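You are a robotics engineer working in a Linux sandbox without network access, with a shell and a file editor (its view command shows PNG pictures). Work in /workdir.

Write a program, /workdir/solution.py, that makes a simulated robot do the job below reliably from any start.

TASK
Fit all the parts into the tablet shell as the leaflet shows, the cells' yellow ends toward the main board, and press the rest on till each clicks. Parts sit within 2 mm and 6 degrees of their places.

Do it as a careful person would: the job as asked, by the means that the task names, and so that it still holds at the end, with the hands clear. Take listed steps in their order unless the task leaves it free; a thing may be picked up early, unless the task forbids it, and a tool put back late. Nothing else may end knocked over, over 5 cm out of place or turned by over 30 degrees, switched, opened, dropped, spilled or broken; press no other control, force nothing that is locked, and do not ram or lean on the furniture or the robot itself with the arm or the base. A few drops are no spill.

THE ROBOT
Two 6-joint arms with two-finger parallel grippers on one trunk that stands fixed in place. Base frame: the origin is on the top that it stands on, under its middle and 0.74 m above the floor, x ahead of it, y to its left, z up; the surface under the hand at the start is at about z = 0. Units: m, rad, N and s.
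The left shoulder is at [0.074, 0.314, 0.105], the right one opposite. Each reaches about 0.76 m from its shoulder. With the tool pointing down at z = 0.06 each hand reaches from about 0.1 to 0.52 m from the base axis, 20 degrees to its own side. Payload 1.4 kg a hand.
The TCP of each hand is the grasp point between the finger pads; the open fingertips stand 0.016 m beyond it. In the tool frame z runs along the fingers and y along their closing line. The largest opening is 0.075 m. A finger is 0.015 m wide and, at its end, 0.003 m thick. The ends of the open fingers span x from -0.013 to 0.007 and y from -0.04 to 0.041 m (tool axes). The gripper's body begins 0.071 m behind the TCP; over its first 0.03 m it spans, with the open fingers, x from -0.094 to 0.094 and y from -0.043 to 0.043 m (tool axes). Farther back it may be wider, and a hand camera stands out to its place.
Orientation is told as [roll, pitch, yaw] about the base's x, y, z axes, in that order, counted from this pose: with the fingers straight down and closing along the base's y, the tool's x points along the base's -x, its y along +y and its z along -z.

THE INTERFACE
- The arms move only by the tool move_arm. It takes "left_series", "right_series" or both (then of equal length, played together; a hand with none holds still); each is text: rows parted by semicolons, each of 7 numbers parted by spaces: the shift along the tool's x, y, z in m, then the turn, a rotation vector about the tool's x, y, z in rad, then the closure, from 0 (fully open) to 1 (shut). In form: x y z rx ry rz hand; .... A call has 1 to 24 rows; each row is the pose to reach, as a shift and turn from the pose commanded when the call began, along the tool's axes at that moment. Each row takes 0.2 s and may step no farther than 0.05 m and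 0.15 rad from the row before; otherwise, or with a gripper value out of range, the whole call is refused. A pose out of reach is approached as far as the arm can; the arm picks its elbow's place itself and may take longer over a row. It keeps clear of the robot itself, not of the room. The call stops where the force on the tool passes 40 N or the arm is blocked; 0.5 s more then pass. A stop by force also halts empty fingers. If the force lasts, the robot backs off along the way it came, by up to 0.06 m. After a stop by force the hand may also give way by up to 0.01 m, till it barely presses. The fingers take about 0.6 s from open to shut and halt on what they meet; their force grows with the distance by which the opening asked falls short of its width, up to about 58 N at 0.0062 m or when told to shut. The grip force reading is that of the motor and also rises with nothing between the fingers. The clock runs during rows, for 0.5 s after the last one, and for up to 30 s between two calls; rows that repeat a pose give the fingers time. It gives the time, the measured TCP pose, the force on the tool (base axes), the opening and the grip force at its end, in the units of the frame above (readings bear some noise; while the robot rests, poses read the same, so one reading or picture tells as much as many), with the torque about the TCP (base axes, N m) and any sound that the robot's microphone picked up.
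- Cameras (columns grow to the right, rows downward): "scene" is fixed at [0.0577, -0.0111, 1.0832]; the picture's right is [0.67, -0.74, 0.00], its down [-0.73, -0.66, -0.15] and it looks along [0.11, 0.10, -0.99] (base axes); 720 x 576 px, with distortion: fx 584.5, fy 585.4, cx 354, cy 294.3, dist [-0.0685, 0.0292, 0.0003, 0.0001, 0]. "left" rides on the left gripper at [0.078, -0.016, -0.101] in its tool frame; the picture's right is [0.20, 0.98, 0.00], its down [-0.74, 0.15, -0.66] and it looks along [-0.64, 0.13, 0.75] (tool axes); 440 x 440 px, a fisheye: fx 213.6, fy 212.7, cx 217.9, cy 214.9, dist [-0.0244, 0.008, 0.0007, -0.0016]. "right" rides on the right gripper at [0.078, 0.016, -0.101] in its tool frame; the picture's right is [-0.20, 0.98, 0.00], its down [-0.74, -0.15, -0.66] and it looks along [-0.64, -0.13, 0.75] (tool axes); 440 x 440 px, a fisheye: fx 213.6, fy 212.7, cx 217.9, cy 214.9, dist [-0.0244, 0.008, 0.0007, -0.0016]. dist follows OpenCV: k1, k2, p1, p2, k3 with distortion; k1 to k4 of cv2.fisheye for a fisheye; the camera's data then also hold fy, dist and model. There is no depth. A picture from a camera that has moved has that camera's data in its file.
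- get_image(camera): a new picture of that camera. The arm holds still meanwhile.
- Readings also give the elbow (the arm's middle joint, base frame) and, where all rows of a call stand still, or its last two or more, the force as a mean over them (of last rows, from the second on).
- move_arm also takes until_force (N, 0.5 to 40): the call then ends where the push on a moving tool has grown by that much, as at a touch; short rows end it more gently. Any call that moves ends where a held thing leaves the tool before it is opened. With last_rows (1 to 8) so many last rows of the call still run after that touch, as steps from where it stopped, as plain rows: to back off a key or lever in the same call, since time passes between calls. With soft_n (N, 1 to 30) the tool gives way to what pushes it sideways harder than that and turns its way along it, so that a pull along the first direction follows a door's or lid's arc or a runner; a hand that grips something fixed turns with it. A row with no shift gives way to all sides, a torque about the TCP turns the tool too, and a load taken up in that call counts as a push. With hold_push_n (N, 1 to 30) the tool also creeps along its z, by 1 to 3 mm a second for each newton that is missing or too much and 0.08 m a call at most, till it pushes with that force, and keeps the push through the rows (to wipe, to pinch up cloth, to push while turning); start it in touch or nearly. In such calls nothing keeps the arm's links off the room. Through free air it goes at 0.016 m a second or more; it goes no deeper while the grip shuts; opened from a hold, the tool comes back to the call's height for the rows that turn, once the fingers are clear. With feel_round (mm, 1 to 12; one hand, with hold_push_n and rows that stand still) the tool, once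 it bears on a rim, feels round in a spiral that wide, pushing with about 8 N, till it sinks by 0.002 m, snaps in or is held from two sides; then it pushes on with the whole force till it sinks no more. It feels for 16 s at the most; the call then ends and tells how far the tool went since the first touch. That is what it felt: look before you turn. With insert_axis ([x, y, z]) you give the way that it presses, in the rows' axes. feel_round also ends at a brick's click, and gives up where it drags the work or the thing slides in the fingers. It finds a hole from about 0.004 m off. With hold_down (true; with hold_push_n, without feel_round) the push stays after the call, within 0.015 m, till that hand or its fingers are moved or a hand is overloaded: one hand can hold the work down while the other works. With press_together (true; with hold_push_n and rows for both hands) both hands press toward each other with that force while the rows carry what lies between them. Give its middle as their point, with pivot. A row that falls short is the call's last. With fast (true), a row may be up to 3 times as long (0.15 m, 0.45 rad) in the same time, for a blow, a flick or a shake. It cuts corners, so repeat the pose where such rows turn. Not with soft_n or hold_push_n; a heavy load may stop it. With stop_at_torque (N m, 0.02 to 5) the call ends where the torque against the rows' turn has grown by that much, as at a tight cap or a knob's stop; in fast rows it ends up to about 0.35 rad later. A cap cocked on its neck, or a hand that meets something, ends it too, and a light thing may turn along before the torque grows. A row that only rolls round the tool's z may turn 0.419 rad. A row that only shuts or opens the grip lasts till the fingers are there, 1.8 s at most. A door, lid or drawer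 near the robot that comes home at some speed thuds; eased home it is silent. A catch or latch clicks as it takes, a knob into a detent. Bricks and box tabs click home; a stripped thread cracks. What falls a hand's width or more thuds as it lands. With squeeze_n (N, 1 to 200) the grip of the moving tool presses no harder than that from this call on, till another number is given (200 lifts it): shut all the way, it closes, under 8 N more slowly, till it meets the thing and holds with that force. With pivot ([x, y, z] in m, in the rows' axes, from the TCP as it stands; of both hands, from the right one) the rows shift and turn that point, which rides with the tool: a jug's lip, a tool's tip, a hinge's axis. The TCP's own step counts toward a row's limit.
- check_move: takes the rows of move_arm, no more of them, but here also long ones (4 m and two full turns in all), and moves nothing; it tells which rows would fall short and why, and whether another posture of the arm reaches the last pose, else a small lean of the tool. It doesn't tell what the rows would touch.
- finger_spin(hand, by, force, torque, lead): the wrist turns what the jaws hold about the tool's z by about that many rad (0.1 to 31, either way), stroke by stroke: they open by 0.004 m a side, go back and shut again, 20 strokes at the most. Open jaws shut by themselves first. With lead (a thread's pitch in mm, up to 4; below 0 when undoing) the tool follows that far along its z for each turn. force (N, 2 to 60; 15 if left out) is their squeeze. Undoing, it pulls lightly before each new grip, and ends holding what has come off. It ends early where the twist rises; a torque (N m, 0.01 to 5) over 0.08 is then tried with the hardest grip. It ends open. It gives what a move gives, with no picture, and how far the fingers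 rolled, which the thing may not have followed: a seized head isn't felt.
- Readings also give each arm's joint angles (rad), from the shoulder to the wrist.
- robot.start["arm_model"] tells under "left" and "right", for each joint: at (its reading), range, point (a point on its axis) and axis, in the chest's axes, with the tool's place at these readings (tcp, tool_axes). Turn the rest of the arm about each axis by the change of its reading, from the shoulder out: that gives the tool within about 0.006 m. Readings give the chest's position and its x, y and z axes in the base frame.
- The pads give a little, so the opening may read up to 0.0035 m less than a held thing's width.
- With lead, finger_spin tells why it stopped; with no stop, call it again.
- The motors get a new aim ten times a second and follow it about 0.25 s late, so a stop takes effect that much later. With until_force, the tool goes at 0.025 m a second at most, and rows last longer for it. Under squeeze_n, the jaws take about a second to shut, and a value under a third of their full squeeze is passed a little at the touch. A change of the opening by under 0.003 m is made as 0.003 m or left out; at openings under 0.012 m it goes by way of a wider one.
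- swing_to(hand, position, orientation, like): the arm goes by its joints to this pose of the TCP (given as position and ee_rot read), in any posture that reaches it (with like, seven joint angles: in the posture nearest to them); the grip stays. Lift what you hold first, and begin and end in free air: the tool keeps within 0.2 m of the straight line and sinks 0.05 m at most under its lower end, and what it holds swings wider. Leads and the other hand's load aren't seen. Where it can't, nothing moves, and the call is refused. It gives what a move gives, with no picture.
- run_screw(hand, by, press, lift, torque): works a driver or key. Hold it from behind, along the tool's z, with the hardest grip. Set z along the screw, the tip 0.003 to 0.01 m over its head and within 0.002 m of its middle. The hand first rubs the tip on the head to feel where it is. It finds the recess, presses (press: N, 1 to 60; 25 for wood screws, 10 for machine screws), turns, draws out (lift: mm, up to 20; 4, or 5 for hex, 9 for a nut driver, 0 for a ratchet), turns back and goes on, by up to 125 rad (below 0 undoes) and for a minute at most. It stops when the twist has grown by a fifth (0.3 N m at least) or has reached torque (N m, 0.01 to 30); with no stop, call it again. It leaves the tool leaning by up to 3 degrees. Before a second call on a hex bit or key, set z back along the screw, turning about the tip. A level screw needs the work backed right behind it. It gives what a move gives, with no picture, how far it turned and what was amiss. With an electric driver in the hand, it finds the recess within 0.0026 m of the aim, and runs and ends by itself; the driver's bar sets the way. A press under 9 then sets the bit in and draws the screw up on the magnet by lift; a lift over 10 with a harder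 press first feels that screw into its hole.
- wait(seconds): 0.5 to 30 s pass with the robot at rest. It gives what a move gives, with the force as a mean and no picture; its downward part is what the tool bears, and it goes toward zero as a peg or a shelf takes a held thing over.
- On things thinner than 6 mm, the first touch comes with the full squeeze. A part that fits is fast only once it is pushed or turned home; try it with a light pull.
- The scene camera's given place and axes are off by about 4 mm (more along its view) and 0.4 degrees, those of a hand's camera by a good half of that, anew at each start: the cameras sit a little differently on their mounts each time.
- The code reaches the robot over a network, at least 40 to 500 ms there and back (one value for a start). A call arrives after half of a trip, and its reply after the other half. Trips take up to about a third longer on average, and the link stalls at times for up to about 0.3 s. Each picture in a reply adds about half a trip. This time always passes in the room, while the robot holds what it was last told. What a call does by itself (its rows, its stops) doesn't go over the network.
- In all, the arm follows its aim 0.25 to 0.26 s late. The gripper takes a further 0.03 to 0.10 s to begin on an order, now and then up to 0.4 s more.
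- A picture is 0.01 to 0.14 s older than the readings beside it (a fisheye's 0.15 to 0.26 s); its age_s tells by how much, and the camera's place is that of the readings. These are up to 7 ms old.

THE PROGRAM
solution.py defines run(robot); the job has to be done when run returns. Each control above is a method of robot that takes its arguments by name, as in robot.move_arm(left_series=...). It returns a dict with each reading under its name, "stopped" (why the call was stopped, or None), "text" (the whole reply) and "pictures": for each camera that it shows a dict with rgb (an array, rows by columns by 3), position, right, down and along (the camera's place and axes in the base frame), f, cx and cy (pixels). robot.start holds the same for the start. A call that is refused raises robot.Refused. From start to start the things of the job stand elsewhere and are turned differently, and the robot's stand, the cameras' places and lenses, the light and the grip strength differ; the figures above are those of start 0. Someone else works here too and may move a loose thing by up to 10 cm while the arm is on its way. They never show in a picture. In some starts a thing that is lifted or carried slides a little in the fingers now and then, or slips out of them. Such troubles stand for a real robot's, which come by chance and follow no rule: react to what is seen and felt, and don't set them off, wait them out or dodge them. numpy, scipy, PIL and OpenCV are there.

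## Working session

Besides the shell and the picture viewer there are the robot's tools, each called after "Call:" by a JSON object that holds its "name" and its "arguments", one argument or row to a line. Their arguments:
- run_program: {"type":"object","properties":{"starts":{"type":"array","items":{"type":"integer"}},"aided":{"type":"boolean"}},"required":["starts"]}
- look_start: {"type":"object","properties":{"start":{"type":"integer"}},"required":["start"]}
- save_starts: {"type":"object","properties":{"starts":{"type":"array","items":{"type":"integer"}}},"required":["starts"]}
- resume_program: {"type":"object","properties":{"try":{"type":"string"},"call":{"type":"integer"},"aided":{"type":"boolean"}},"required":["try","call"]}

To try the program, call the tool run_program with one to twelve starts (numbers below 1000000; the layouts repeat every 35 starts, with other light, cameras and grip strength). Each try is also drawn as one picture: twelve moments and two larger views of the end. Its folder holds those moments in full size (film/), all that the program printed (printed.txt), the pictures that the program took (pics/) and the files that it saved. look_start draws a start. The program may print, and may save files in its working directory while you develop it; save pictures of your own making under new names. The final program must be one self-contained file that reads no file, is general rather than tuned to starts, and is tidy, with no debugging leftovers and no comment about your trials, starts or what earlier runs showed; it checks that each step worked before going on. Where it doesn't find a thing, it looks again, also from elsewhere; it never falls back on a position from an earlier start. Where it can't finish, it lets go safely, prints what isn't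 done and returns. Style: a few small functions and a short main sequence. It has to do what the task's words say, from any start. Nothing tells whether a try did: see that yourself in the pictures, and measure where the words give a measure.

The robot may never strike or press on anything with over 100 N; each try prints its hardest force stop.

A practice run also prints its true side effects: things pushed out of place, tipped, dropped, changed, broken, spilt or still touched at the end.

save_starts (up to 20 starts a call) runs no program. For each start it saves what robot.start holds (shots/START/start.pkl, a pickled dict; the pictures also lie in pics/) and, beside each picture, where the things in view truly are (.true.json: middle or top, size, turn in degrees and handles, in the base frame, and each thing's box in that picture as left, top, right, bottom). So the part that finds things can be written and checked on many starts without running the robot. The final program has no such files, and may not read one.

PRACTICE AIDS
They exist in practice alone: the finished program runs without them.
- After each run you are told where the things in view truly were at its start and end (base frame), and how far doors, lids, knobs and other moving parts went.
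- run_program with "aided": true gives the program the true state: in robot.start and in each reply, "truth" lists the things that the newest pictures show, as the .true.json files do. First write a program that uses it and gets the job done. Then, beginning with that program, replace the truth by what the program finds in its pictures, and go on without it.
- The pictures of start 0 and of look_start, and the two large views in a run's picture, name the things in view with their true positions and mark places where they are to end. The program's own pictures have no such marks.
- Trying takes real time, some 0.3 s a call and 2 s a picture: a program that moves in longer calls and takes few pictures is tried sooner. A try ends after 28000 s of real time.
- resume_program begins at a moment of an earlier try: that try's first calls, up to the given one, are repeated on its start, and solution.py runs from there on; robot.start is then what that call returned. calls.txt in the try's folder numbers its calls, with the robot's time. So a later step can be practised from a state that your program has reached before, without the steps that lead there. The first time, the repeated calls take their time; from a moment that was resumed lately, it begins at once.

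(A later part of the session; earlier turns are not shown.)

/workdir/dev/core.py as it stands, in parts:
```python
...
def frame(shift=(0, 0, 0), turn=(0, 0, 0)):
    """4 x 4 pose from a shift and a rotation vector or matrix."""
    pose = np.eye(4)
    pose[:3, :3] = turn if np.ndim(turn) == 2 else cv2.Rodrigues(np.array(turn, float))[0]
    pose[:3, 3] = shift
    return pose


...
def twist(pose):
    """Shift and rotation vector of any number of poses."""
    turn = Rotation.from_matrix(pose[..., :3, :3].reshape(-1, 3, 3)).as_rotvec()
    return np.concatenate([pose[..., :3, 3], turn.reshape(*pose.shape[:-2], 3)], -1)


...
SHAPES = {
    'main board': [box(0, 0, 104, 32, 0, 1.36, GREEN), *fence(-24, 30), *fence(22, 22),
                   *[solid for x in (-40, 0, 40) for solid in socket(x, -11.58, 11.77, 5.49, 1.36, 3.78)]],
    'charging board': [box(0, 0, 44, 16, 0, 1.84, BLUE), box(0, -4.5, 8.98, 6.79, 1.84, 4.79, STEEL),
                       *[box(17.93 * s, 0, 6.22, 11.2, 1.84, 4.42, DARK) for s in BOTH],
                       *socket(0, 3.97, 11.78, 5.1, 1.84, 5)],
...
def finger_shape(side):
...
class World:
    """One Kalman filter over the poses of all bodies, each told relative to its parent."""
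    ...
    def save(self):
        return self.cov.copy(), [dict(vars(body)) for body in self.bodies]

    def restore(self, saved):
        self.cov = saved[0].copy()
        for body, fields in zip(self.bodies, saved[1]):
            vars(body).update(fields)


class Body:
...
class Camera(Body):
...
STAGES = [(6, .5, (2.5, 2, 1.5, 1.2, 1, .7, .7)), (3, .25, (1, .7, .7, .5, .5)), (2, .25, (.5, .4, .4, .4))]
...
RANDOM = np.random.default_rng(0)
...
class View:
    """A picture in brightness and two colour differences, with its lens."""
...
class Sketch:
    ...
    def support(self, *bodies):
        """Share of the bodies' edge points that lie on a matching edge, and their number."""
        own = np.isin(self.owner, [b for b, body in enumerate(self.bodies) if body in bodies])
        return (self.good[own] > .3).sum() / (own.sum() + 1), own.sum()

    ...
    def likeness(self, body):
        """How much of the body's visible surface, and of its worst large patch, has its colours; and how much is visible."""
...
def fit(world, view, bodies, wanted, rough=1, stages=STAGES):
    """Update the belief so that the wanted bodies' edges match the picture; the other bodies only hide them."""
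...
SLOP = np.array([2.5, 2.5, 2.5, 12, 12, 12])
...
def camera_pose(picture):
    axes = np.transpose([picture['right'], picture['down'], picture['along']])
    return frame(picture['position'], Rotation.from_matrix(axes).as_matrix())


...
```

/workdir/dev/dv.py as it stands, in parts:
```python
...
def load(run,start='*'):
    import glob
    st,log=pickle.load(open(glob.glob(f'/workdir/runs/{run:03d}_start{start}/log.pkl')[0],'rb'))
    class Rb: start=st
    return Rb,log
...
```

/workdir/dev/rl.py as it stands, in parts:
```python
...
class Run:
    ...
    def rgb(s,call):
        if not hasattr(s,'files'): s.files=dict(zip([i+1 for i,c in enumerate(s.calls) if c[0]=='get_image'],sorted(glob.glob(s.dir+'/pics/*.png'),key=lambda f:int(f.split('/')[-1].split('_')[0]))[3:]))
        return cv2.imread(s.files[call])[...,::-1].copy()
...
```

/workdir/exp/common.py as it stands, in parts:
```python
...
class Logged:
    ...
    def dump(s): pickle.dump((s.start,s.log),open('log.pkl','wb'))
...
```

View /workdir/v/a.png

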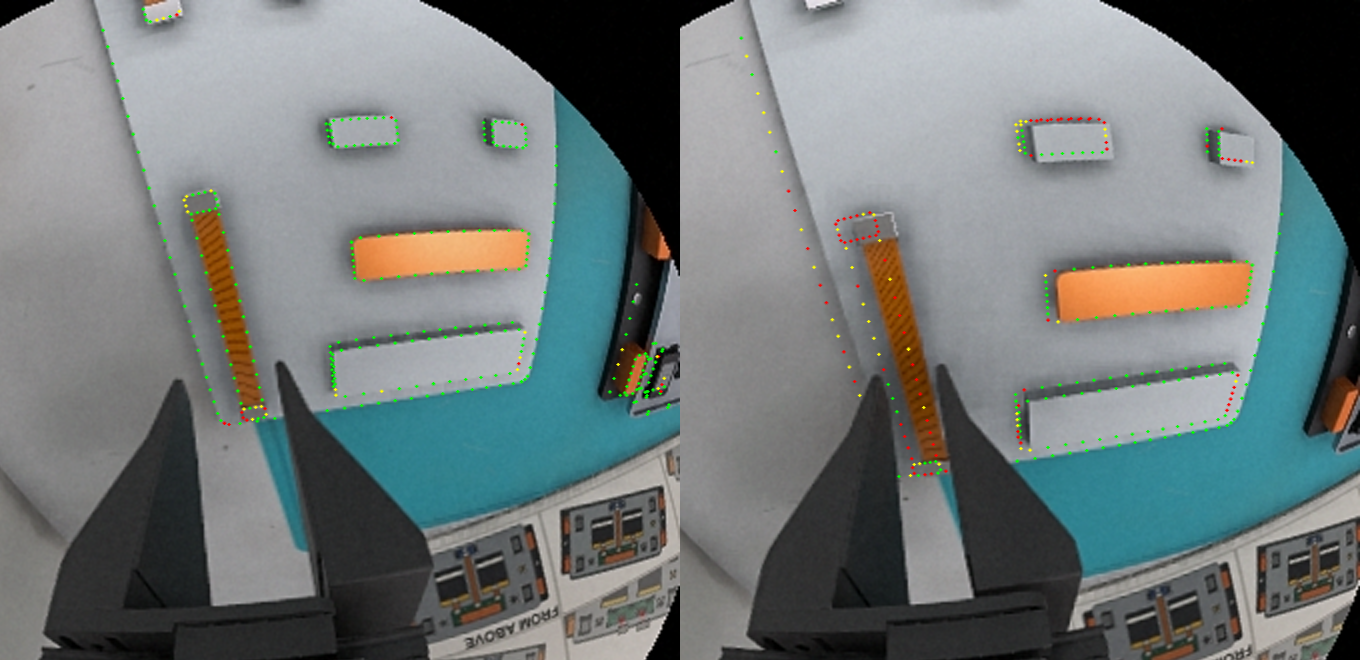

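```bash
cd /workdir && sed -n 1,203p src/p4_vision.py
```

```text
# ---------------------------------------------------------------- fitting shapes to a picture

TAPS = np.arange(-4., 5)
SPOTS = (np.arange(-19, 19) + .5) / 3
BLUR = np.exp(-.5 * ((TAPS[:, None] - SPOTS) / .9) ** 2).astype(np.float32)
BLUR /= BLUR.sum(1, keepdims=True)
RIDGE = (BLUR[:, 1:] + BLUR[:, :-1]) / 2
BEND = np.diff(BLUR)
CROSS = np.array([(-1, 0, 0), (0, -1, 0), (0, 0, 0), (0, 1, 0), (1, 0, 0)])
STAGES = [(6, .5, (2.5, 2, 1.5, 1.2, 1, .7, .7)), (3, .25, (1, .7, .7, .5, .5)), (2, .25, (.5, .4, .4, .4))]
TRUST, SOFT, CAP, GLARE = .3, 2., 100, 205
ANY = (120, 0, 0, 70)
RANDOM = np.random.default_rng(0)


def directions(image):
    """Per pixel, the doubled angle of the edge there as a vector, at most 1 long."""
    soft = cv2.GaussianBlur(image, (0, 0), .7)
    gx, gy = cv2.Sobel(soft, -1, 1, 0) / 8, cv2.Sobel(soft, -1, 0, 1) / 8
    weight = 1 / ((gx * gx + gy * gy).sum(2) + 25)
    return np.dstack([(gx * gx - gy * gy).sum(2) * weight, 2 * (gx * gy).sum(2) * weight])


class View:
    """A picture in brightness and two colour differences, with its lens."""

    def __init__(self, picture, camera):
        self.picture, self.camera, self.focal, self.known = picture, camera, picture['f'], None
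        rgb = picture['rgb'].astype(np.float32)
        self.free = np.zeros(rgb.shape[:2], np.uint8)
        self.free[2:-2, 2:-2] = 1
        if picture['model'] == 'fisheye':
            v, u = np.indices(self.free.shape)
            gripper = (v > 290) & (abs(u - picture['cx']) < 135)
            self.free[gripper | (np.hypot(u - picture['cx'], v - picture['cy']) > 219)] = 0
        if camera.gain is None:
            light = rgb[self.free > 0]
            low, high = np.percentile(light.min(1), (60, 90))
            camera.gain = np.median(light[(low <= light.min(1)) & (light.min(1) <= high)], 0) / 182
        self.ycc = (rgb / camera.gain @ YCC.T).astype(np.float32)
        self.lines = directions(self.ycc * np.float32([1, 1.5, 1.5])) * self.free[..., None]

    def project(self, points):
        lens, (x, y, z) = self.picture, np.moveaxis(points, -1, 0)
        d = lens['dist']
        if lens['model'] == 'fisheye':
            r = np.hypot(x, y) + 1e-12
            angle = np.minimum(np.arctan2(r, z), 1.7)
            q = angle * angle
            k = angle * (1 + q * (d[0] + q * (d[1] + q * (d[2] + q * d[3])))) / r
            u, v = x * k, y * k
        else:
            x, y = x / np.maximum(z, MM), y / np.maximum(z, MM)
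            q = np.minimum(x * x + y * y, 1.2)
            k = 1 + q * (d[0] + q * (d[1] + q * d[4]))
            u = x * k + 2 * d[2] * x * y + d[3] * (q + 2 * x * x)
            v = y * k + 2 * d[3] * x * y + d[2] * (q + 2 * y * y)
        return np.stack([lens['f'] * u + lens['cx'], lens['fy'] * v + lens['cy']], -1).astype(np.float32)

    def sample(self, image, points, how=cv2.INTER_LINEAR):
        return cv2.remap(image, self.project(points), None, how)


class Sketch:
    """Solids as a camera sees them."""

    def __init__(self, view, bodies):
        self.view, self.bodies = view, bodies
        back = inv(view.camera.pose())
        self.poses = [back @ body.pose() for body in bodies]
        self.solids = [(b, solid) for b, body in enumerate(bodies) for solid in body.solids]
        self.paints = np.concatenate([[ANY]] + [solid.paint for _, solid in self.solids]).astype(np.float32)
        self.solid_of = np.concatenate([[-1]] + [[k] * len(s.paint) for k, (_, s) in enumerate(self.solids)])
        self.body_of = np.array([b for b, _ in self.solids] + [-1])[self.solid_of]
        self.cones = []
        for b, solid in self.solids:
            corners = unit(apply(self.poses[b], solid.corners))
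            axis = unit(corners.sum(0))
            self.cones.append((axis, np.arccos(min(1, (corners @ axis).min()))))

    def cast(self, rays, slack):
        """Face and depth that each ray meets; rays come in bundles slack px wide."""
        middle, rays, first = unit(rays[:, rays.shape[1] // 2]), rays.astype(np.float32), 1
        depth, face = np.full(rays.shape[:2], np.inf, np.float32), np.zeros(rays.shape[:2], int)
        for (b, solid), (axis, cone) in zip(self.solids, self.cones):
            near = np.flatnonzero(middle @ axis > np.cos(min(3, cone + slack / self.view.focal)))
            normals = solid.normals @ self.poses[b][:3, :3].T
            offsets = (solid.offsets + normals @ self.poses[b][:3, 3]).astype(np.float32)[:, None, None]
            front = offsets[:, 0, 0] < 0
            if len(near) and front.any():
                along = np.tensordot(normals.astype(np.float32), rays[near], (1, 2))
                enter = offsets[front] / np.minimum(along[front], -1e-9)
                leave = (offsets[~front] / np.maximum(along[~front], 1e-9)).min(0)
                hit = enter.max(0)
                i, j = np.nonzero((hit < leave) & (hit < depth[near]))
                depth[near[i], j] = hit[i, j]
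                face[near[i], j] = first + solid.face[front][enter[:, i, j].argmax(0)]
            first += len(solid.paint)
        return face, depth

    def trace(self, wanted):
        """Spread points over the wanted bodies' visible edges; false if there are none."""
        view = self.view
        lines = [apply(self.poses[b], s.edges[:None if self.bodies[b] in wanted else 0]) for b, s in self.solids]
        solid = np.repeat(np.arange(len(lines)), [len(line) for line in lines])
        lines = np.concatenate(lines)
        span = norm(unit(lines[:, 0]) - unit(lines[:, 1]), axis=1) * view.focal
        count = np.where(span < 1.5, 0, np.maximum(1, np.round(span / np.clip(span / 8, 3, 8)))).astype(int)
        i = np.repeat(np.arange(len(lines)), count)
        share = (np.arange(len(i)) - np.repeat(np.cumsum(count) - count, count) + .5) / count[i]
        run = lines[i, 1] - lines[i, 0]
        self.points = lines[i, 0] + run * share[:, None]
        self.across, self.length, solid = unit(np.cross(self.points, run)), span[i] / count[i], solid[i]
        if len(solid):
            keep = view.sample(view.free, self.rays(TAPS[[0, -1]]), cv2.INTER_NEAREST).all(1)
            self.points, self.across, self.length, solid = (a[keep] for a in (self.points, self.across, self.length, solid))
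        if len(solid):
            face, depth = self.cast(self.rays(np.array([-.1, .1])), 2)
            own = (self.solid_of[face] == solid[:, None]) & (abs(depth.T - norm(self.points, axis=1)).T < 2 * MM)
            keep = (face[:, 0] != face[:, 1]) & own.any(1)
            self.points, self.across, self.length, solid = (a[keep] for a in (self.points, self.across, self.length, solid))
        self.owner = np.array([b for b, _ in self.solids])[solid]
        self.used, self.which = np.unique(self.owner, return_inverse=True)
        return len(solid) > 0

    def rays(self, pixels):
        return unit(self.points)[:, None] + self.across[:, None] * pixels[:, None] / self.view.focal

    def motions(self, world):
        """How the state moves each traced body, in the camera's axes."""
        return np.concatenate([adjoint(self.poses[b]) @ world.jacobian(self.bodies[b], self.view.camera)
                               for b in self.used])

    def slopes(self, way):
        """How those motions move each point the given way in the picture (px)."""
        rows = np.zeros((len(way), len(self.used), 6))
        scale = self.view.focal / norm(self.points, axis=1)[:, None]
        rows[np.arange(len(way)), self.which] = np.c_[way, np.cross(self.points, way)] * scale
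        return rows.reshape(len(way), -1)

    def expect(self):
        """Mean colours across each edge point, and the weights of brightness and of hue."""
        face, depth = self.cast(self.rays(SPOTS), 8)
        paint = self.paints[face]
        mean = BLUR @ paint[..., :3]
        faces = BLUR @ ((face[:, :, None] == face[:, None]) * paint[..., 3:] ** 2) @ BLUR.T
        self.contrast = mean.var(1).sum(-1) + np.trace(faces, 0, 1, 2) / len(TAPS) - faces.mean((1, 2))
        front = self.body_of[np.where(depth[:, 1:] < depth[:, :-1], face[:, 1:], face[:, :-1])]
        jump = (face[:, 1:] != face[:, :-1]) * (abs(np.diff(paint[..., 0])) + paint[:, 1:, 3] + paint[:, :-1, 3])
        faces += (RIDGE * (jump * np.where(front != self.owner[:, None], 2, .1))[:, None] ** 2) @ RIDGE.T
        faces += (BEND * (SOFT * jump[:, None]) ** 2) @ BEND.T
        shade, grain = np.exp(-.5 * ((TAPS[:, None] - TAPS) / 4) ** 2), 6 * np.eye(len(TAPS))
        level, hue = mean[..., :1], mean[..., 1:]
        bright = faces + .04 * level @ level.transpose(0, 2, 1) + .01 * level.mean(1)[:, None] ** 2 * shade + grain
        tint = .1 * faces + .05 * hue @ hue.transpose(0, 2, 1) + 9 * shade + grain
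        return mean, inv(bright).astype(np.float32), inv(tint).astype(np.float32)

    def compare(self, reach, step):
        """Likelihood of each edge point lying at each shift across its edge."""
        view, (mean, bright, tint) = self.view, self.expect()
        rays = self.rays(np.arange(TAPS[0] - reach, TAPS[-1] + reach + 1e-6, step))
        along = np.cross(unit(self.points), self.across)[:, None] / view.focal
        seen = sum(view.sample(view.ycc, rays + side * along, cv2.INTER_CUBIC) for side in (-.8, .8)) / 2
        self.shifts = np.arange(-reach, reach + 1e-6, step)
        seen = seen[:, np.arange(len(self.shifts))[:, None] + np.round((TAPS - TAPS[0]) / step).astype(int)]
        miss = seen - mean[:, None]
        cost = sum(((miss[..., c] @ w) * miss[..., c]).sum(-1) for c, w in enumerate((bright, tint, tint)))
        contrast = np.minimum(seen.var(2).sum(-1), np.minimum(self.contrast / 4, CAP)[:, None])
        self.like = ((contrast + 20) / (cost + 12)) ** 6
        self.like /= self.like.max(1, keepdims=True)
        self.colours = seen[:, len(self.shifts) // 2].mean(1), mean.mean(1)

    def pull(self, shift, sigma):
        """Slope and curvature of each point's blurred log-likelihood, outliers discounted."""
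        miss = (self.shifts - shift[:, None]) / sigma
        mass = self.like * np.exp(-.5 * miss * miss)
        total = mass.sum(1) + 1e-9
        inlier = total / (total + .2 * sigma / (self.shifts[1] - self.shifts[0]) * self.like.mean(1))
        mean = (mass * miss).sum(1) / total
        self.good = inlier * np.clip(1 - (mass * miss * miss).sum(1) / total + mean * mean, .1, 1)
        return inlier * mean / sigma, self.good / sigma ** 2

    def support(self, *bodies):
        """Share of the bodies' edge points that lie on a matching edge, and their number."""
        own = np.isin(self.owner, [b for b, body in enumerate(self.bodies) if body in bodies])
        return (self.good[own] > .3).sum() / (own.sum() + 1), own.sum()

    def under(self, body):
        """For each edge point, whether a body would hide it and the pixel on either side."""
        return Sketch(self.view, [body]).cast(self.rays(np.array([-1., 0, 1])), 3)[0] > 0

    def bareness(self, body):
        """Share of the edges under a body that show as if it weren't there."""
        hidden = self.under(body).all(1)
        return (self.good[hidden] > .3).sum() / (hidden.sum() + 2)

    def novelty(self, body, known):
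        """How little of a body's match another sketch, which lacks it, explains as well."""
        shared = known.length @ (known.under(body).any(1) & (known.good > .3)) / (self.length @ (self.good > .3) + 1)
        return max(0, 1 - shared) * np.clip((.95 - known.bareness(body)) / .3, 0, 1)
```

```bash
cd /workdir/dev; cat > t94.py <<'EOF'
# jumps of the camera estimate against the readings between near pictures
from rl import *
import sys
rows=[]
for run in map(int,sys.argv[1:]):
  for d in sorted(glob.glob(f'/workdir/runs/{run:03d}_start*')):
    R=Run(run,d.split('start')[1]); last={}
    for f in R.fits:
        if f[0]=='track' and f[1]['model']=='fisheye': last[f[1]['call']]=f
    fs=[last[c] for c in sorted(last)]
    for a,b in zip(fs,fs[1:]):
        ga,gb=camera_pose(a[1]),camera_pose(b[1]); mv=twist(inv(ga)@gb)
        if norm(mv[:3])>.06 or norm(mv[3:])>.1 or a[4]!=b[4] or a[4] is None: continue
        pa=[x[2] for x in a[6] if x[0]==a[4]][0]; pb=[x[2] for x in b[6] if x[0]==a[4]][0]
        pred=inv(pa)@a[3]@inv(ga)@gb; est=inv(pb)@b[3]
        P=frame((0,0,.14)); j=twist(inv(pred@P)@est@P)*1e3
        rows.append((run,d.split('start')[1],b[1]['call'],a[4],a[5][0],b[5][0],b[5][1],norm(mv[:3])*1e3,norm(j[:3]),norm(j[3:])))
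    del R
A=np.array([r[4:] for r in rows]); print(len(A),'jump mm pct',np.percentile(A[:,4],[50,90,99,99.9]).round(2),'mrad',np.percentile(A[:,5],[50,90,99,99.9]).round(1))
for r in rows:
    if r[5]<r[4]-.17 or r[8]>4: print(*[('%.2f'%x if isinstance(x,float) else x) for x in r])
EOF
python3 t94.py 29 30 32 | head -70
```

```text
Traceback (most recent call last):
  File "/workdir/dev/t94.py", line 14, in <module>
    pa=[x[2] for x in a[6] if x[0]==a[4]][0]; pb=[x[2] for x in b[6] if x[0]==a[4]][0]
       ~~~~~~~~~~~~~~~~~~~~~~~~~~~~~~~~~~^^^
IndexError: list index out of range
```

```bash
cd /workdir/dev; sed -i 's/or a\[4\] is None: continue/or a[4] is None or min(a[5][1],b[5][1])<1: continue/' t94.py; python3 t94.py 29 30 32 | head -70
```

```text
3803 jump mm pct [0.8  1.93 4.16 8.24] mrad [ 2.1  4.9 18.8 37.6]
29 274 190 left tray 0.97 0.79 42 11.72 0.70 1.02
29 285 20 right tray 0.42 0.45 206 36.12 4.09 23.13
29 285 28 right tray 0.43 0.49 210 4.37 4.86 23.38
29 285 148 left tray 0.47 0.52 55 36.03 5.15 18.63
29 285 241 left tray 0.82 0.57 217 34.26 6.83 19.54
29 285 611 right tray 0.89 0.55 171 35.78 4.36 41.89
29 285 761 right tray 0.54 0.51 214 40.02 7.87 9.56
29 285 768 right tray 0.45 0.60 213 34.06 9.76 13.44
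29 285 794 right tray 0.71 0.53 190 6.37 2.16 22.64
29 288 33 right tray 0.71 0.57 87 25.60 4.02 12.40
29 290 40 right tray 0.42 0.42 97 15.83 7.37 22.68
29 290 235 left tray 0.94 0.50 15 31.63 4.45 10.71
29 290 656 right tray 0.88 0.63 180 32.25 6.84 25.98
29 290 784 shell 0.97 0.95 601 33.32 4.65 5.60
29 290 886 right tray 0.70 0.51 339 33.86 4.48 9.02
29 292 481 right tray 0.89 0.81 263 29.51 11.60 26.78
29 292 483 right tray 0.81 0.43 264 9.86 4.39 10.55
29 292 485 right tray 0.43 0.77 253 3.68 5.13 13.43
29 292 668 shell 0.89 0.87 644 17.03 4.12 1.00
29 292 674 shell 0.96 0.94 483 21.68 5.70 1.22
29 292 685 shell 0.95 0.96 473 21.69 9.74 48.37
29 292 692 right tray 0.77 0.53 342 32.76 4.92 6.27
29 293 51 right tray 0.91 0.67 89 35.17 1.42 2.19
29 293 368 left tray 0.67 0.44 254 31.59 4.58 25.05
30 285 158 left tray 0.60 0.37 45 0.54 2.85 5.17
30 285 190 left tray 0.86 0.69 107 11.34 0.85 2.64
30 285 297 left tray 0.77 0.59 210 35.07 1.54 6.19
30 285 356 left tray 0.80 0.55 303 3.50 4.14 6.68
30 285 599 right tray 0.40 0.56 180 36.35 5.33 21.24
30 285 604 right tray 0.56 0.52 187 47.14 5.16 33.98
30 285 609 right tray 0.53 0.59 188 1.47 4.19 20.27
30 285 644 right tray 0.57 0.51 166 28.04 4.12 33.65
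30 285 823 right tray 0.88 0.67 272 37.17 5.05 22.48
30 287 478 shell 0.83 0.81 415 16.95 4.14 11.34
30 287 717 right tray 0.70 0.92 177 0.86 4.56 18.27
30 294 27 shell 0.93 0.61 213 38.56 2.37 31.38
30 294 194 left tray 0.87 0.66 108 11.52 0.63 1.44
30 294 492 right tray 0.56 0.53 185 38.34 4.03 13.01
30 294 538 right tray 0.79 0.58 206 29.34 5.52 20.04
30 297 650 right tray 0.86 0.66 250 2.06 1.39 10.58
30 298 318 left tray 0.72 0.58 225 30.36 4.16 13.30
32 286 136 shell 0.18 0.14 276 1.61 6.11 39.15
32 294 25 right tray 0.75 0.57 162 36.11 2.16 27.42
32 294 158 left tray 0.88 0.67 112 11.00 0.37 0.56
32 294 513 right tray 0.86 0.60 168 31.06 4.35 22.92
32 294 554 right tray 0.68 0.49 158 36.42 0.76 4.39
32 294 602 right tray 0.72 0.54 206 27.62 3.48 12.77
32 299 552 right tray 0.78 0.80 162 23.90 4.90 5.10
32 300 30 right tray 0.64 0.48 139 35.65 6.50 22.72
32 300 121 right tray 0.48 0.70 98 43.21 11.34 47.31
32 300 124 right tray 0.70 0.43 147 28.63 6.87 26.69
32 300 140 right tray 0.40 0.50 133 2.58 7.23 20.40
32 300 156 right tray 0.85 0.57 74 27.33 6.03 15.14
32 300 166 right tray 0.61 0.43 74 4.51 1.40 7.86
32 300 211 right tray 0.54 0.76 98 50.84 4.06 31.15
32 300 214 right tray 0.76 0.53 138 41.70 6.08 17.21
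32 300 232 right tray 0.43 0.47 92 33.30 7.70 13.66
32 300 235 right tray 0.47 0.51 83 21.29 6.86 13.23
32 300 270 right tray 0.48 0.60 92 4.90 4.85 20.17
32 300 272 right tray 0.60 0.56 94 3.53 4.81 13.38
32 300 471 left tray 0.89 0.69 112 12.51 0.92 2.64
32 300 900 right tray 0.81 0.53 207 9.93 3.72 14.21
32 300 1089 right tray 0.79 0.47 177 1.20 4.53 11.49
```

```bash
cd /workdir/dev; cat > t95.py <<'EOF'
# collect pairs (good previous track on a tray -> next picture) as replay cases
from rl import *
import sys
cases=[]
for run in (28,29,30,32):
  for d in sorted(glob.glob(f'/workdir/runs/{run:03d}_start*')):
    R=Run(run,d.split('start')[1]); last={}; part={}
    for f in R.fits:
        if f[1]['model']!='fisheye': continue
        if f[0]=='track': last[f[1]['call']]=f
        elif f[1]['call'] not in part: part[f[1]['call']]=f
    fs=[last[c] for c in sorted(last)]
    for a,b in zip(fs,fs[1:]):
        ga,gb=camera_pose(a[1]),camera_pose(b[1]); mv=twist(inv(ga)@gb)
        if norm(mv[:3])>.06 or norm(mv[3:])>.1 or a[4]!=b[4] or a[4] is None or min(a[5][1],b[5][1])<1 or 'tray' not in a[4]: continue
        if a[5][0]<.7 or b[1]['call'] not in part or a[1]['call'] not in part: continue
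        bad=b[5][0]<a[5][0]-.15
        if not bad and RANDOM.random()>.06: continue
        pa=part[a[1]['call']]; pb=part[b[1]['call']]
        pid=[x[1] for x in pb[6] if x[0]==pb[4] and abs(x[2][0,3]*1e3-pb[5][4])<.01]
        if not pid or [x for x in pb[6] if x[1]==pid[0]][0][3]=='tool': continue
        bodies=[x for x in pa[6] if x[0]!='finger']
        if pid[0] not in [x[1] for x in bodies]: continue
        pred=pa[3]@inv(ga)@gb
        bodies+=[(x[0],x[1],pred@inv(b[3])@x[2],x[3],x[4]) for x in b[6] if x[0]=='finger']
        cases.append(dict(tag=(run,d.split('start')[1],b[1]['call'],a[4],pb[4]),bad=bad,shares=(a[5][0],b[5][0],pa[5][0]*pa[5][2],pb[5][0]*pb[5][2]),pic={**b[1],'rgb':R.rgb(b[1]['call'])},gain=b[2],pred=pred,bodies=bodies,pid=pid[0],move=norm(mv[:3])))
    del R
pickle.dump(cases,open('/tmp/track_cases.pkl','wb')); print(len(cases),sum(c['bad'] for c in cases))
EOF
python3 t95.py; cat > t96.py <<'EOF'
from rl import *
import sys
cases=pickle.load(open('/tmp/track_cases.pkl','rb'))
def setup(c):
    w=World(); P=frame((0,0,.14)); k=np.clip(np.sqrt(1-np.exp(-2*max(.05,c['move']*6))),0,1)
    T=Body(w,None,c['pred']@P,k*SLOP); C=Camera(w,T,inv(P),[0]*6); C.gain=c['gain']; B=[]; s=-1; part=None
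    for n,slot,pose,parent,local in c['bodies']:
        if n=='finger': b=Body(w,T,inv(T.pose())@pose,[0]*6,finger_shape(s)); s=1
        else: b=Body(w,None,pose,[.3,.3,.1,3,3,6] if n not in('shell','left tray','right tray') else [0]*6 if n==c['tag'][3] else [1,1,.5,3,3,5],SHAPES[n])
        b.name=n; B.append(b)
        if slot==c['pid']: part=b
    return w,View(c['pic'],C),B,part,T
def trial(c,joint,rough,stages):
    w,v,B,part,T=setup(c); T0=T.pose()
    sk=fit(w,v,B,[b for b in B if joint or b is not part],rough,stages)
    share=sk.support(*[b for b in B if b.name==c['tag'][3]])[0]
    sk=fit(w,v,B,[part],0); sc=sk.support(part)[0]*sk.likeness(part)[0] if sk else 0
    return share,sc,norm(twist(inv(T0)@T.pose())[:3])*1e3
if __name__=='__main__':
  res=[]
  for c in cases:
    r=[trial(c,*o) for o in ((0,0,STAGES),(1,0,STAGES),(0,0,STAGES[1:]),(1,0,STAGES[1:]),(1,1,STAGES))]; res.append(r)
    if c['bad']: print(*c['tag'][:3],c['tag'][4][:8],'%.2f>%.2f %.2f>%.2f'%c['shares'],' | '.join('%.2f %.2f %.1f'%x for x in r))
  res=np.array(res); bad=np.array([c['bad'] for c in cases])
  print(res[bad].mean(0).round(2).tolist()); print(res[~bad].mean(0).round(2).tolist())
EOF
python3 t96.py
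```

```text
70 37
28 266 482 speaker 0.78>0.62 0.98>0.90 0.62 0.90 0.6 | 0.62 0.90 0.5 | 0.63 0.90 0.6 | 0.62 0.90 0.5 | 0.62 0.90 0.5
28 274 34 main boa 0.80>0.58 0.79>0.71 0.77 0.72 1.0 | 0.72 0.70 1.1 | 0.76 0.72 1.0 | 0.79 0.35 0.7 | 0.72 0.70 1.1
28 274 172 cell 0.97>0.79 0.80>0.74 0.79 0.75 0.7 | 0.79 0.73 0.7 | 0.79 0.74 0.7 | 0.79 0.73 0.7 | 0.79 0.73 0.7
28 283 737 long rib 0.86>0.65 0.82>0.47 0.56 0.13 3.0 | 0.50 0.63 4.7 | 0.69 0.62 3.5 | 0.68 0.62 3.6 | 0.93 0.85 2.4
28 284 657 short ca 0.83>0.61 0.30>0.27 0.84 0.54 0.5 | 0.85 0.62 0.5 | 0.85 0.54 0.5 | 0.85 0.62 0.5 | 0.85 0.62 0.5
28 284 694 long rib 0.89>0.69 0.81>0.36 0.62 0.38 2.1 | 0.88 0.78 1.4 | 0.88 0.77 1.4 | 0.88 0.78 1.4 | 0.88 0.78 1.4
29 274 43 main boa 0.79>0.63 0.76>0.73 0.76 0.75 0.8 | 0.78 0.74 0.8 | 0.76 0.75 0.8 | 0.77 0.74 0.8 | 0.79 0.74 0.8
29 274 190 cell 0.97>0.79 0.78>0.70 0.79 0.70 0.7 | 0.79 0.69 0.7 | 0.79 0.70 0.7 | 0.79 0.69 0.7 | 0.79 0.69 0.7
29 274 694 long rib 0.83>0.68 0.66>0.69 0.64 0.73 2.8 | 0.69 0.71 2.8 | 0.74 0.23 1.3 | 0.74 0.21 1.3 | 0.63 0.72 2.8
29 285 241 large ca 0.82>0.57 0.84>0.27 0.85 0.69 1.7 | 0.85 0.72 1.7 | 0.85 0.69 1.7 | 0.85 0.69 1.7 | 0.64 0.57 5.9
29 285 611 long rib 0.89>0.55 0.75>0.26 0.64 0.45 2.3 | 0.70 0.78 1.5 | 0.65 0.63 0.8 | 0.68 0.78 1.0 | 0.69 0.76 1.1
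29 285 788 long rib 0.72>0.57 0.58>0.33 0.43 0.11 3.1 | 0.55 0.09 3.0 | 0.58 0.19 1.5 | 0.56 0.16 1.5 | 0.70 0.81 2.3
29 285 794 long rib 0.71>0.53 0.86>0.12 0.74 0.64 0.6 | 0.74 0.67 0.6 | 0.75 0.64 0.7 | 0.75 0.67 0.6 | 0.74 0.67 0.6
29 290 235 cell 0.94>0.50 0.65>0.63 0.84 0.64 1.2 | 0.83 0.64 1.2 | 0.84 0.63 1.2 | 0.83 0.64 1.2 | 0.83 0.64 1.2
29 290 656 long rib 0.88>0.63 0.81>0.67 0.95 0.80 2.7 | 0.94 0.80 2.8 | 0.83 0.85 1.8 | 0.83 0.43 1.7 | 0.95 0.80 2.7
29 290 886 spreader 0.70>0.51 0.88>0.75 0.73 0.86 2.2 | 0.72 0.86 2.2 | 0.78 0.83 2.0 | 0.75 0.83 2.0 | 0.53 0.75 4.4
29 292 483 long can 0.81>0.43 0.47>0.05 0.75 0.53 3.6 | 0.75 0.53 3.6 | 0.47 0.20 1.6 | 0.46 0.20 1.6 | 0.75 0.53 3.6
29 292 692 spreader 0.77>0.53 0.80>0.50 0.51 0.75 1.9 | 0.50 0.75 1.5 | 0.63 0.72 2.3 | 0.64 0.72 2.2 | 0.63 0.72 2.3
29 293 51 charging 0.91>0.67 0.87>0.79 0.68 0.79 1.4 | 0.68 0.80 1.5 | 0.68 0.79 1.4 | 0.67 0.81 1.4 | 0.67 0.80 1.5
30 285 190 motor 0.86>0.69 0.83>0.78 0.86 0.78 0.8 | 0.87 0.78 0.8 | 0.86 0.78 0.8 | 0.88 0.81 0.8 | 0.87 0.81 0.8
30 285 297 speaker 0.77>0.59 0.99>0.92 0.67 0.90 2.7 | 0.73 0.92 1.7 | 0.74 0.94 1.7 | 0.73 0.95 1.7 | 0.73 0.92 1.7
30 285 356 speaker 0.80>0.55 0.95>0.43 0.82 0.95 0.9 | 0.81 0.95 0.9 | 0.82 0.95 0.9 | 0.82 0.95 0.9 | 0.82 0.95 0.9
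30 285 823 spreader 0.88>0.67 0.94>0.42 0.84 0.88 1.6 | 0.85 0.89 1.7 | 0.84 0.88 1.6 | 0.85 0.89 1.6 | 0.69 0.75 4.2
30 294 194 motor 0.87>0.66 0.83>0.72 0.88 0.72 0.6 | 0.88 0.72 0.6 | 0.88 0.72 0.6 | 0.87 0.72 0.6 | 0.87 0.72 0.6
30 294 538 short ri 0.79>0.58 0.75>0.38 0.58 0.38 5.3 | 0.76 0.74 1.0 | 0.75 0.74 1.0 | 0.76 0.74 1.0 | 0.76 0.74 1.0
30 297 650 spreader 0.86>0.66 0.89>0.87 0.65 0.84 3.0 | 0.85 0.92 0.5 | 0.84 0.92 0.5 | 0.85 0.92 0.5 | 0.84 0.92 0.5
30 298 63 charging 0.80>0.63 0.81>0.68 0.74 0.68 0.8 | 0.75 0.67 0.7 | 0.74 0.69 0.8 | 0.74 0.67 0.7 | 0.75 0.67 0.7
32 294 25 main boa 0.75>0.57 0.90>0.88 0.66 0.87 1.2 | 0.65 0.87 1.2 | 0.65 0.88 1.2 | 0.64 0.87 1.2 | 0.65 0.87 1.2
32 294 130 cell 0.89>0.73 0.81>0.87 0.87 0.88 0.7 | 0.88 0.87 0.7 | 0.86 0.87 0.7 | 0.86 0.87 0.7 | 0.87 0.87 0.7
32 294 158 motor 0.88>0.67 0.75>0.83 0.84 0.79 0.3 | 0.84 0.76 0.3 | 0.84 0.79 0.3 | 0.84 0.76 0.3 | 0.84 0.76 0.3
32 294 513 long rib 0.86>0.60 0.67>0.18 0.62 0.38 3.1 | 0.84 0.79 0.9 | 0.84 0.79 0.8 | 0.82 0.79 0.8 | 0.85 0.79 0.9
32 294 602 long rib 0.72>0.54 0.70>0.65 0.48 0.60 3.3 | 0.81 0.66 4.4 | 0.56 0.17 3.0 | 0.50 0.36 2.8 | 0.81 0.66 4.4
32 300 156 main boa 0.85>0.57 0.88>0.86 0.89 0.26 2.3 | 0.85 0.85 3.1 | 0.88 0.84 3.1 | 0.78 0.31 1.6 | 0.85 0.85 3.1
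32 300 214 main boa 0.76>0.53 0.93>0.70 0.45 0.53 1.7 | 0.52 0.69 3.9 | 0.59 0.50 1.3 | 0.56 0.52 1.5 | 0.75 0.71 3.7
32 300 471 motor 0.89>0.69 0.87>0.81 0.88 0.78 0.9 | 0.86 0.78 0.9 | 0.88 0.78 0.9 | 0.88 0.78 0.9 | 0.86 0.78 0.9
32 300 900 short ri 0.81>0.53 0.81>0.33 0.54 0.38 3.8 | 0.68 0.78 2.8 | 0.79 0.75 0.8 | 0.79 0.77 0.8 | 0.77 0.77 0.8
32 300 1089 short ri 0.79>0.47 0.79>0.38 0.81 0.82 0.2 | 0.81 0.80 0.2 | 0.81 0.80 0.2 | 0.81 0.80 0.2 | 0.81 0.80 0.2
[[0.72, 0.66, 1.78], [0.76, 0.75, 1.59], [0.76, 0.7, 1.23], [0.75, 0.68, 1.19], [0.77, 0.76, 1.7]]
[[0.79, 0.59, 0.94], [0.79, 0.6, 0.91], [0.79, 0.59, 0.91], [0.79, 0.6, 0.9], [0.8, 0.62, 1.01]]
```

```bash
cd /workdir/dev; cat > t97.py <<'EOF'
from t96 import *
def best(c,opts,bar=.8):
    w,v,B,part,T=setup(c); T0=T.pose(); saved=w.save(); bst=(-1,); n=0
    for rough,stages in opts:
        w.restore(saved); sk=fit(w,v,B,B,rough,stages); n+=1
        s=sk.support(*[b for b in B if b.name!='finger'])[0]
        if s>bst[0]: bst=s,w.save()
        if s>bar: break
    w.restore(bst[1]); sk=fit(w,v,B,[part],0); sc=sk.support(part)[0]*sk.likeness(part)[0] if sk else 0
    return bst[0],sc,norm(twist(inv(T0)@T.pose())[:3])*1e3,n
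S=STAGES
O=[[(0,S),(0,S[1:]),(1,S[1:]),(2,S)],[(0,S[1:]),(0,S),(1,S[1:]),(2,S[1:])],[(1,S[1:]),(0,S),(2,S[1:])],[(1,S[1:])]]
t=time.process_time(); res=np.array([[best(c,o) for o in O] for c in cases]); print(time.process_time()-t,res[...,3].sum())
bad=np.array([c['bad'] for c in cases])
print(res[bad].mean(0).round(2).tolist()); print(res[~bad].mean(0).round(2).tolist())
for c,r in zip(cases,res):
    if np.ptp(r[:,1])>.15 or np.ptp(r[:,2])>1.5: print(*c['tag'][:3],c['tag'][4][:8],'%.2f>%.2f %.2f>%.2f'%c['shares'],' | '.join('%.2f %.2f %.1f %d'%tuple(x) for x in r))
EOF
python3 t97.py
```

```text
97.200014192 568.0
[[0.81, 0.77, 1.49, 2.43], [0.8, 0.76, 1.46, 2.51], [0.81, 0.77, 1.5, 1.95], [0.81, 0.76, 1.46, 1.0]]
[[0.78, 0.62, 1.01, 2.64], [0.78, 0.61, 0.99, 2.64], [0.78, 0.61, 0.99, 2.09], [0.78, 0.61, 0.99, 1.0]]
28 266 405 speaker 0.77>0.78 0.67>0.69 0.70 0.92 8.3 4 | 0.78 0.68 7.8 4 | 0.76 0.68 7.8 3 | 0.78 0.67 7.7 1
29 274 694 long rib 0.83>0.68 0.66>0.69 0.71 0.74 2.8 4 | 0.70 0.71 2.8 4 | 0.70 0.71 2.8 3 | 0.67 0.23 1.3 1
29 290 656 long rib 0.88>0.63 0.81>0.67 0.93 0.80 2.8 1 | 0.82 0.43 1.7 1 | 0.93 0.80 2.8 1 | 0.93 0.80 2.8 1
```

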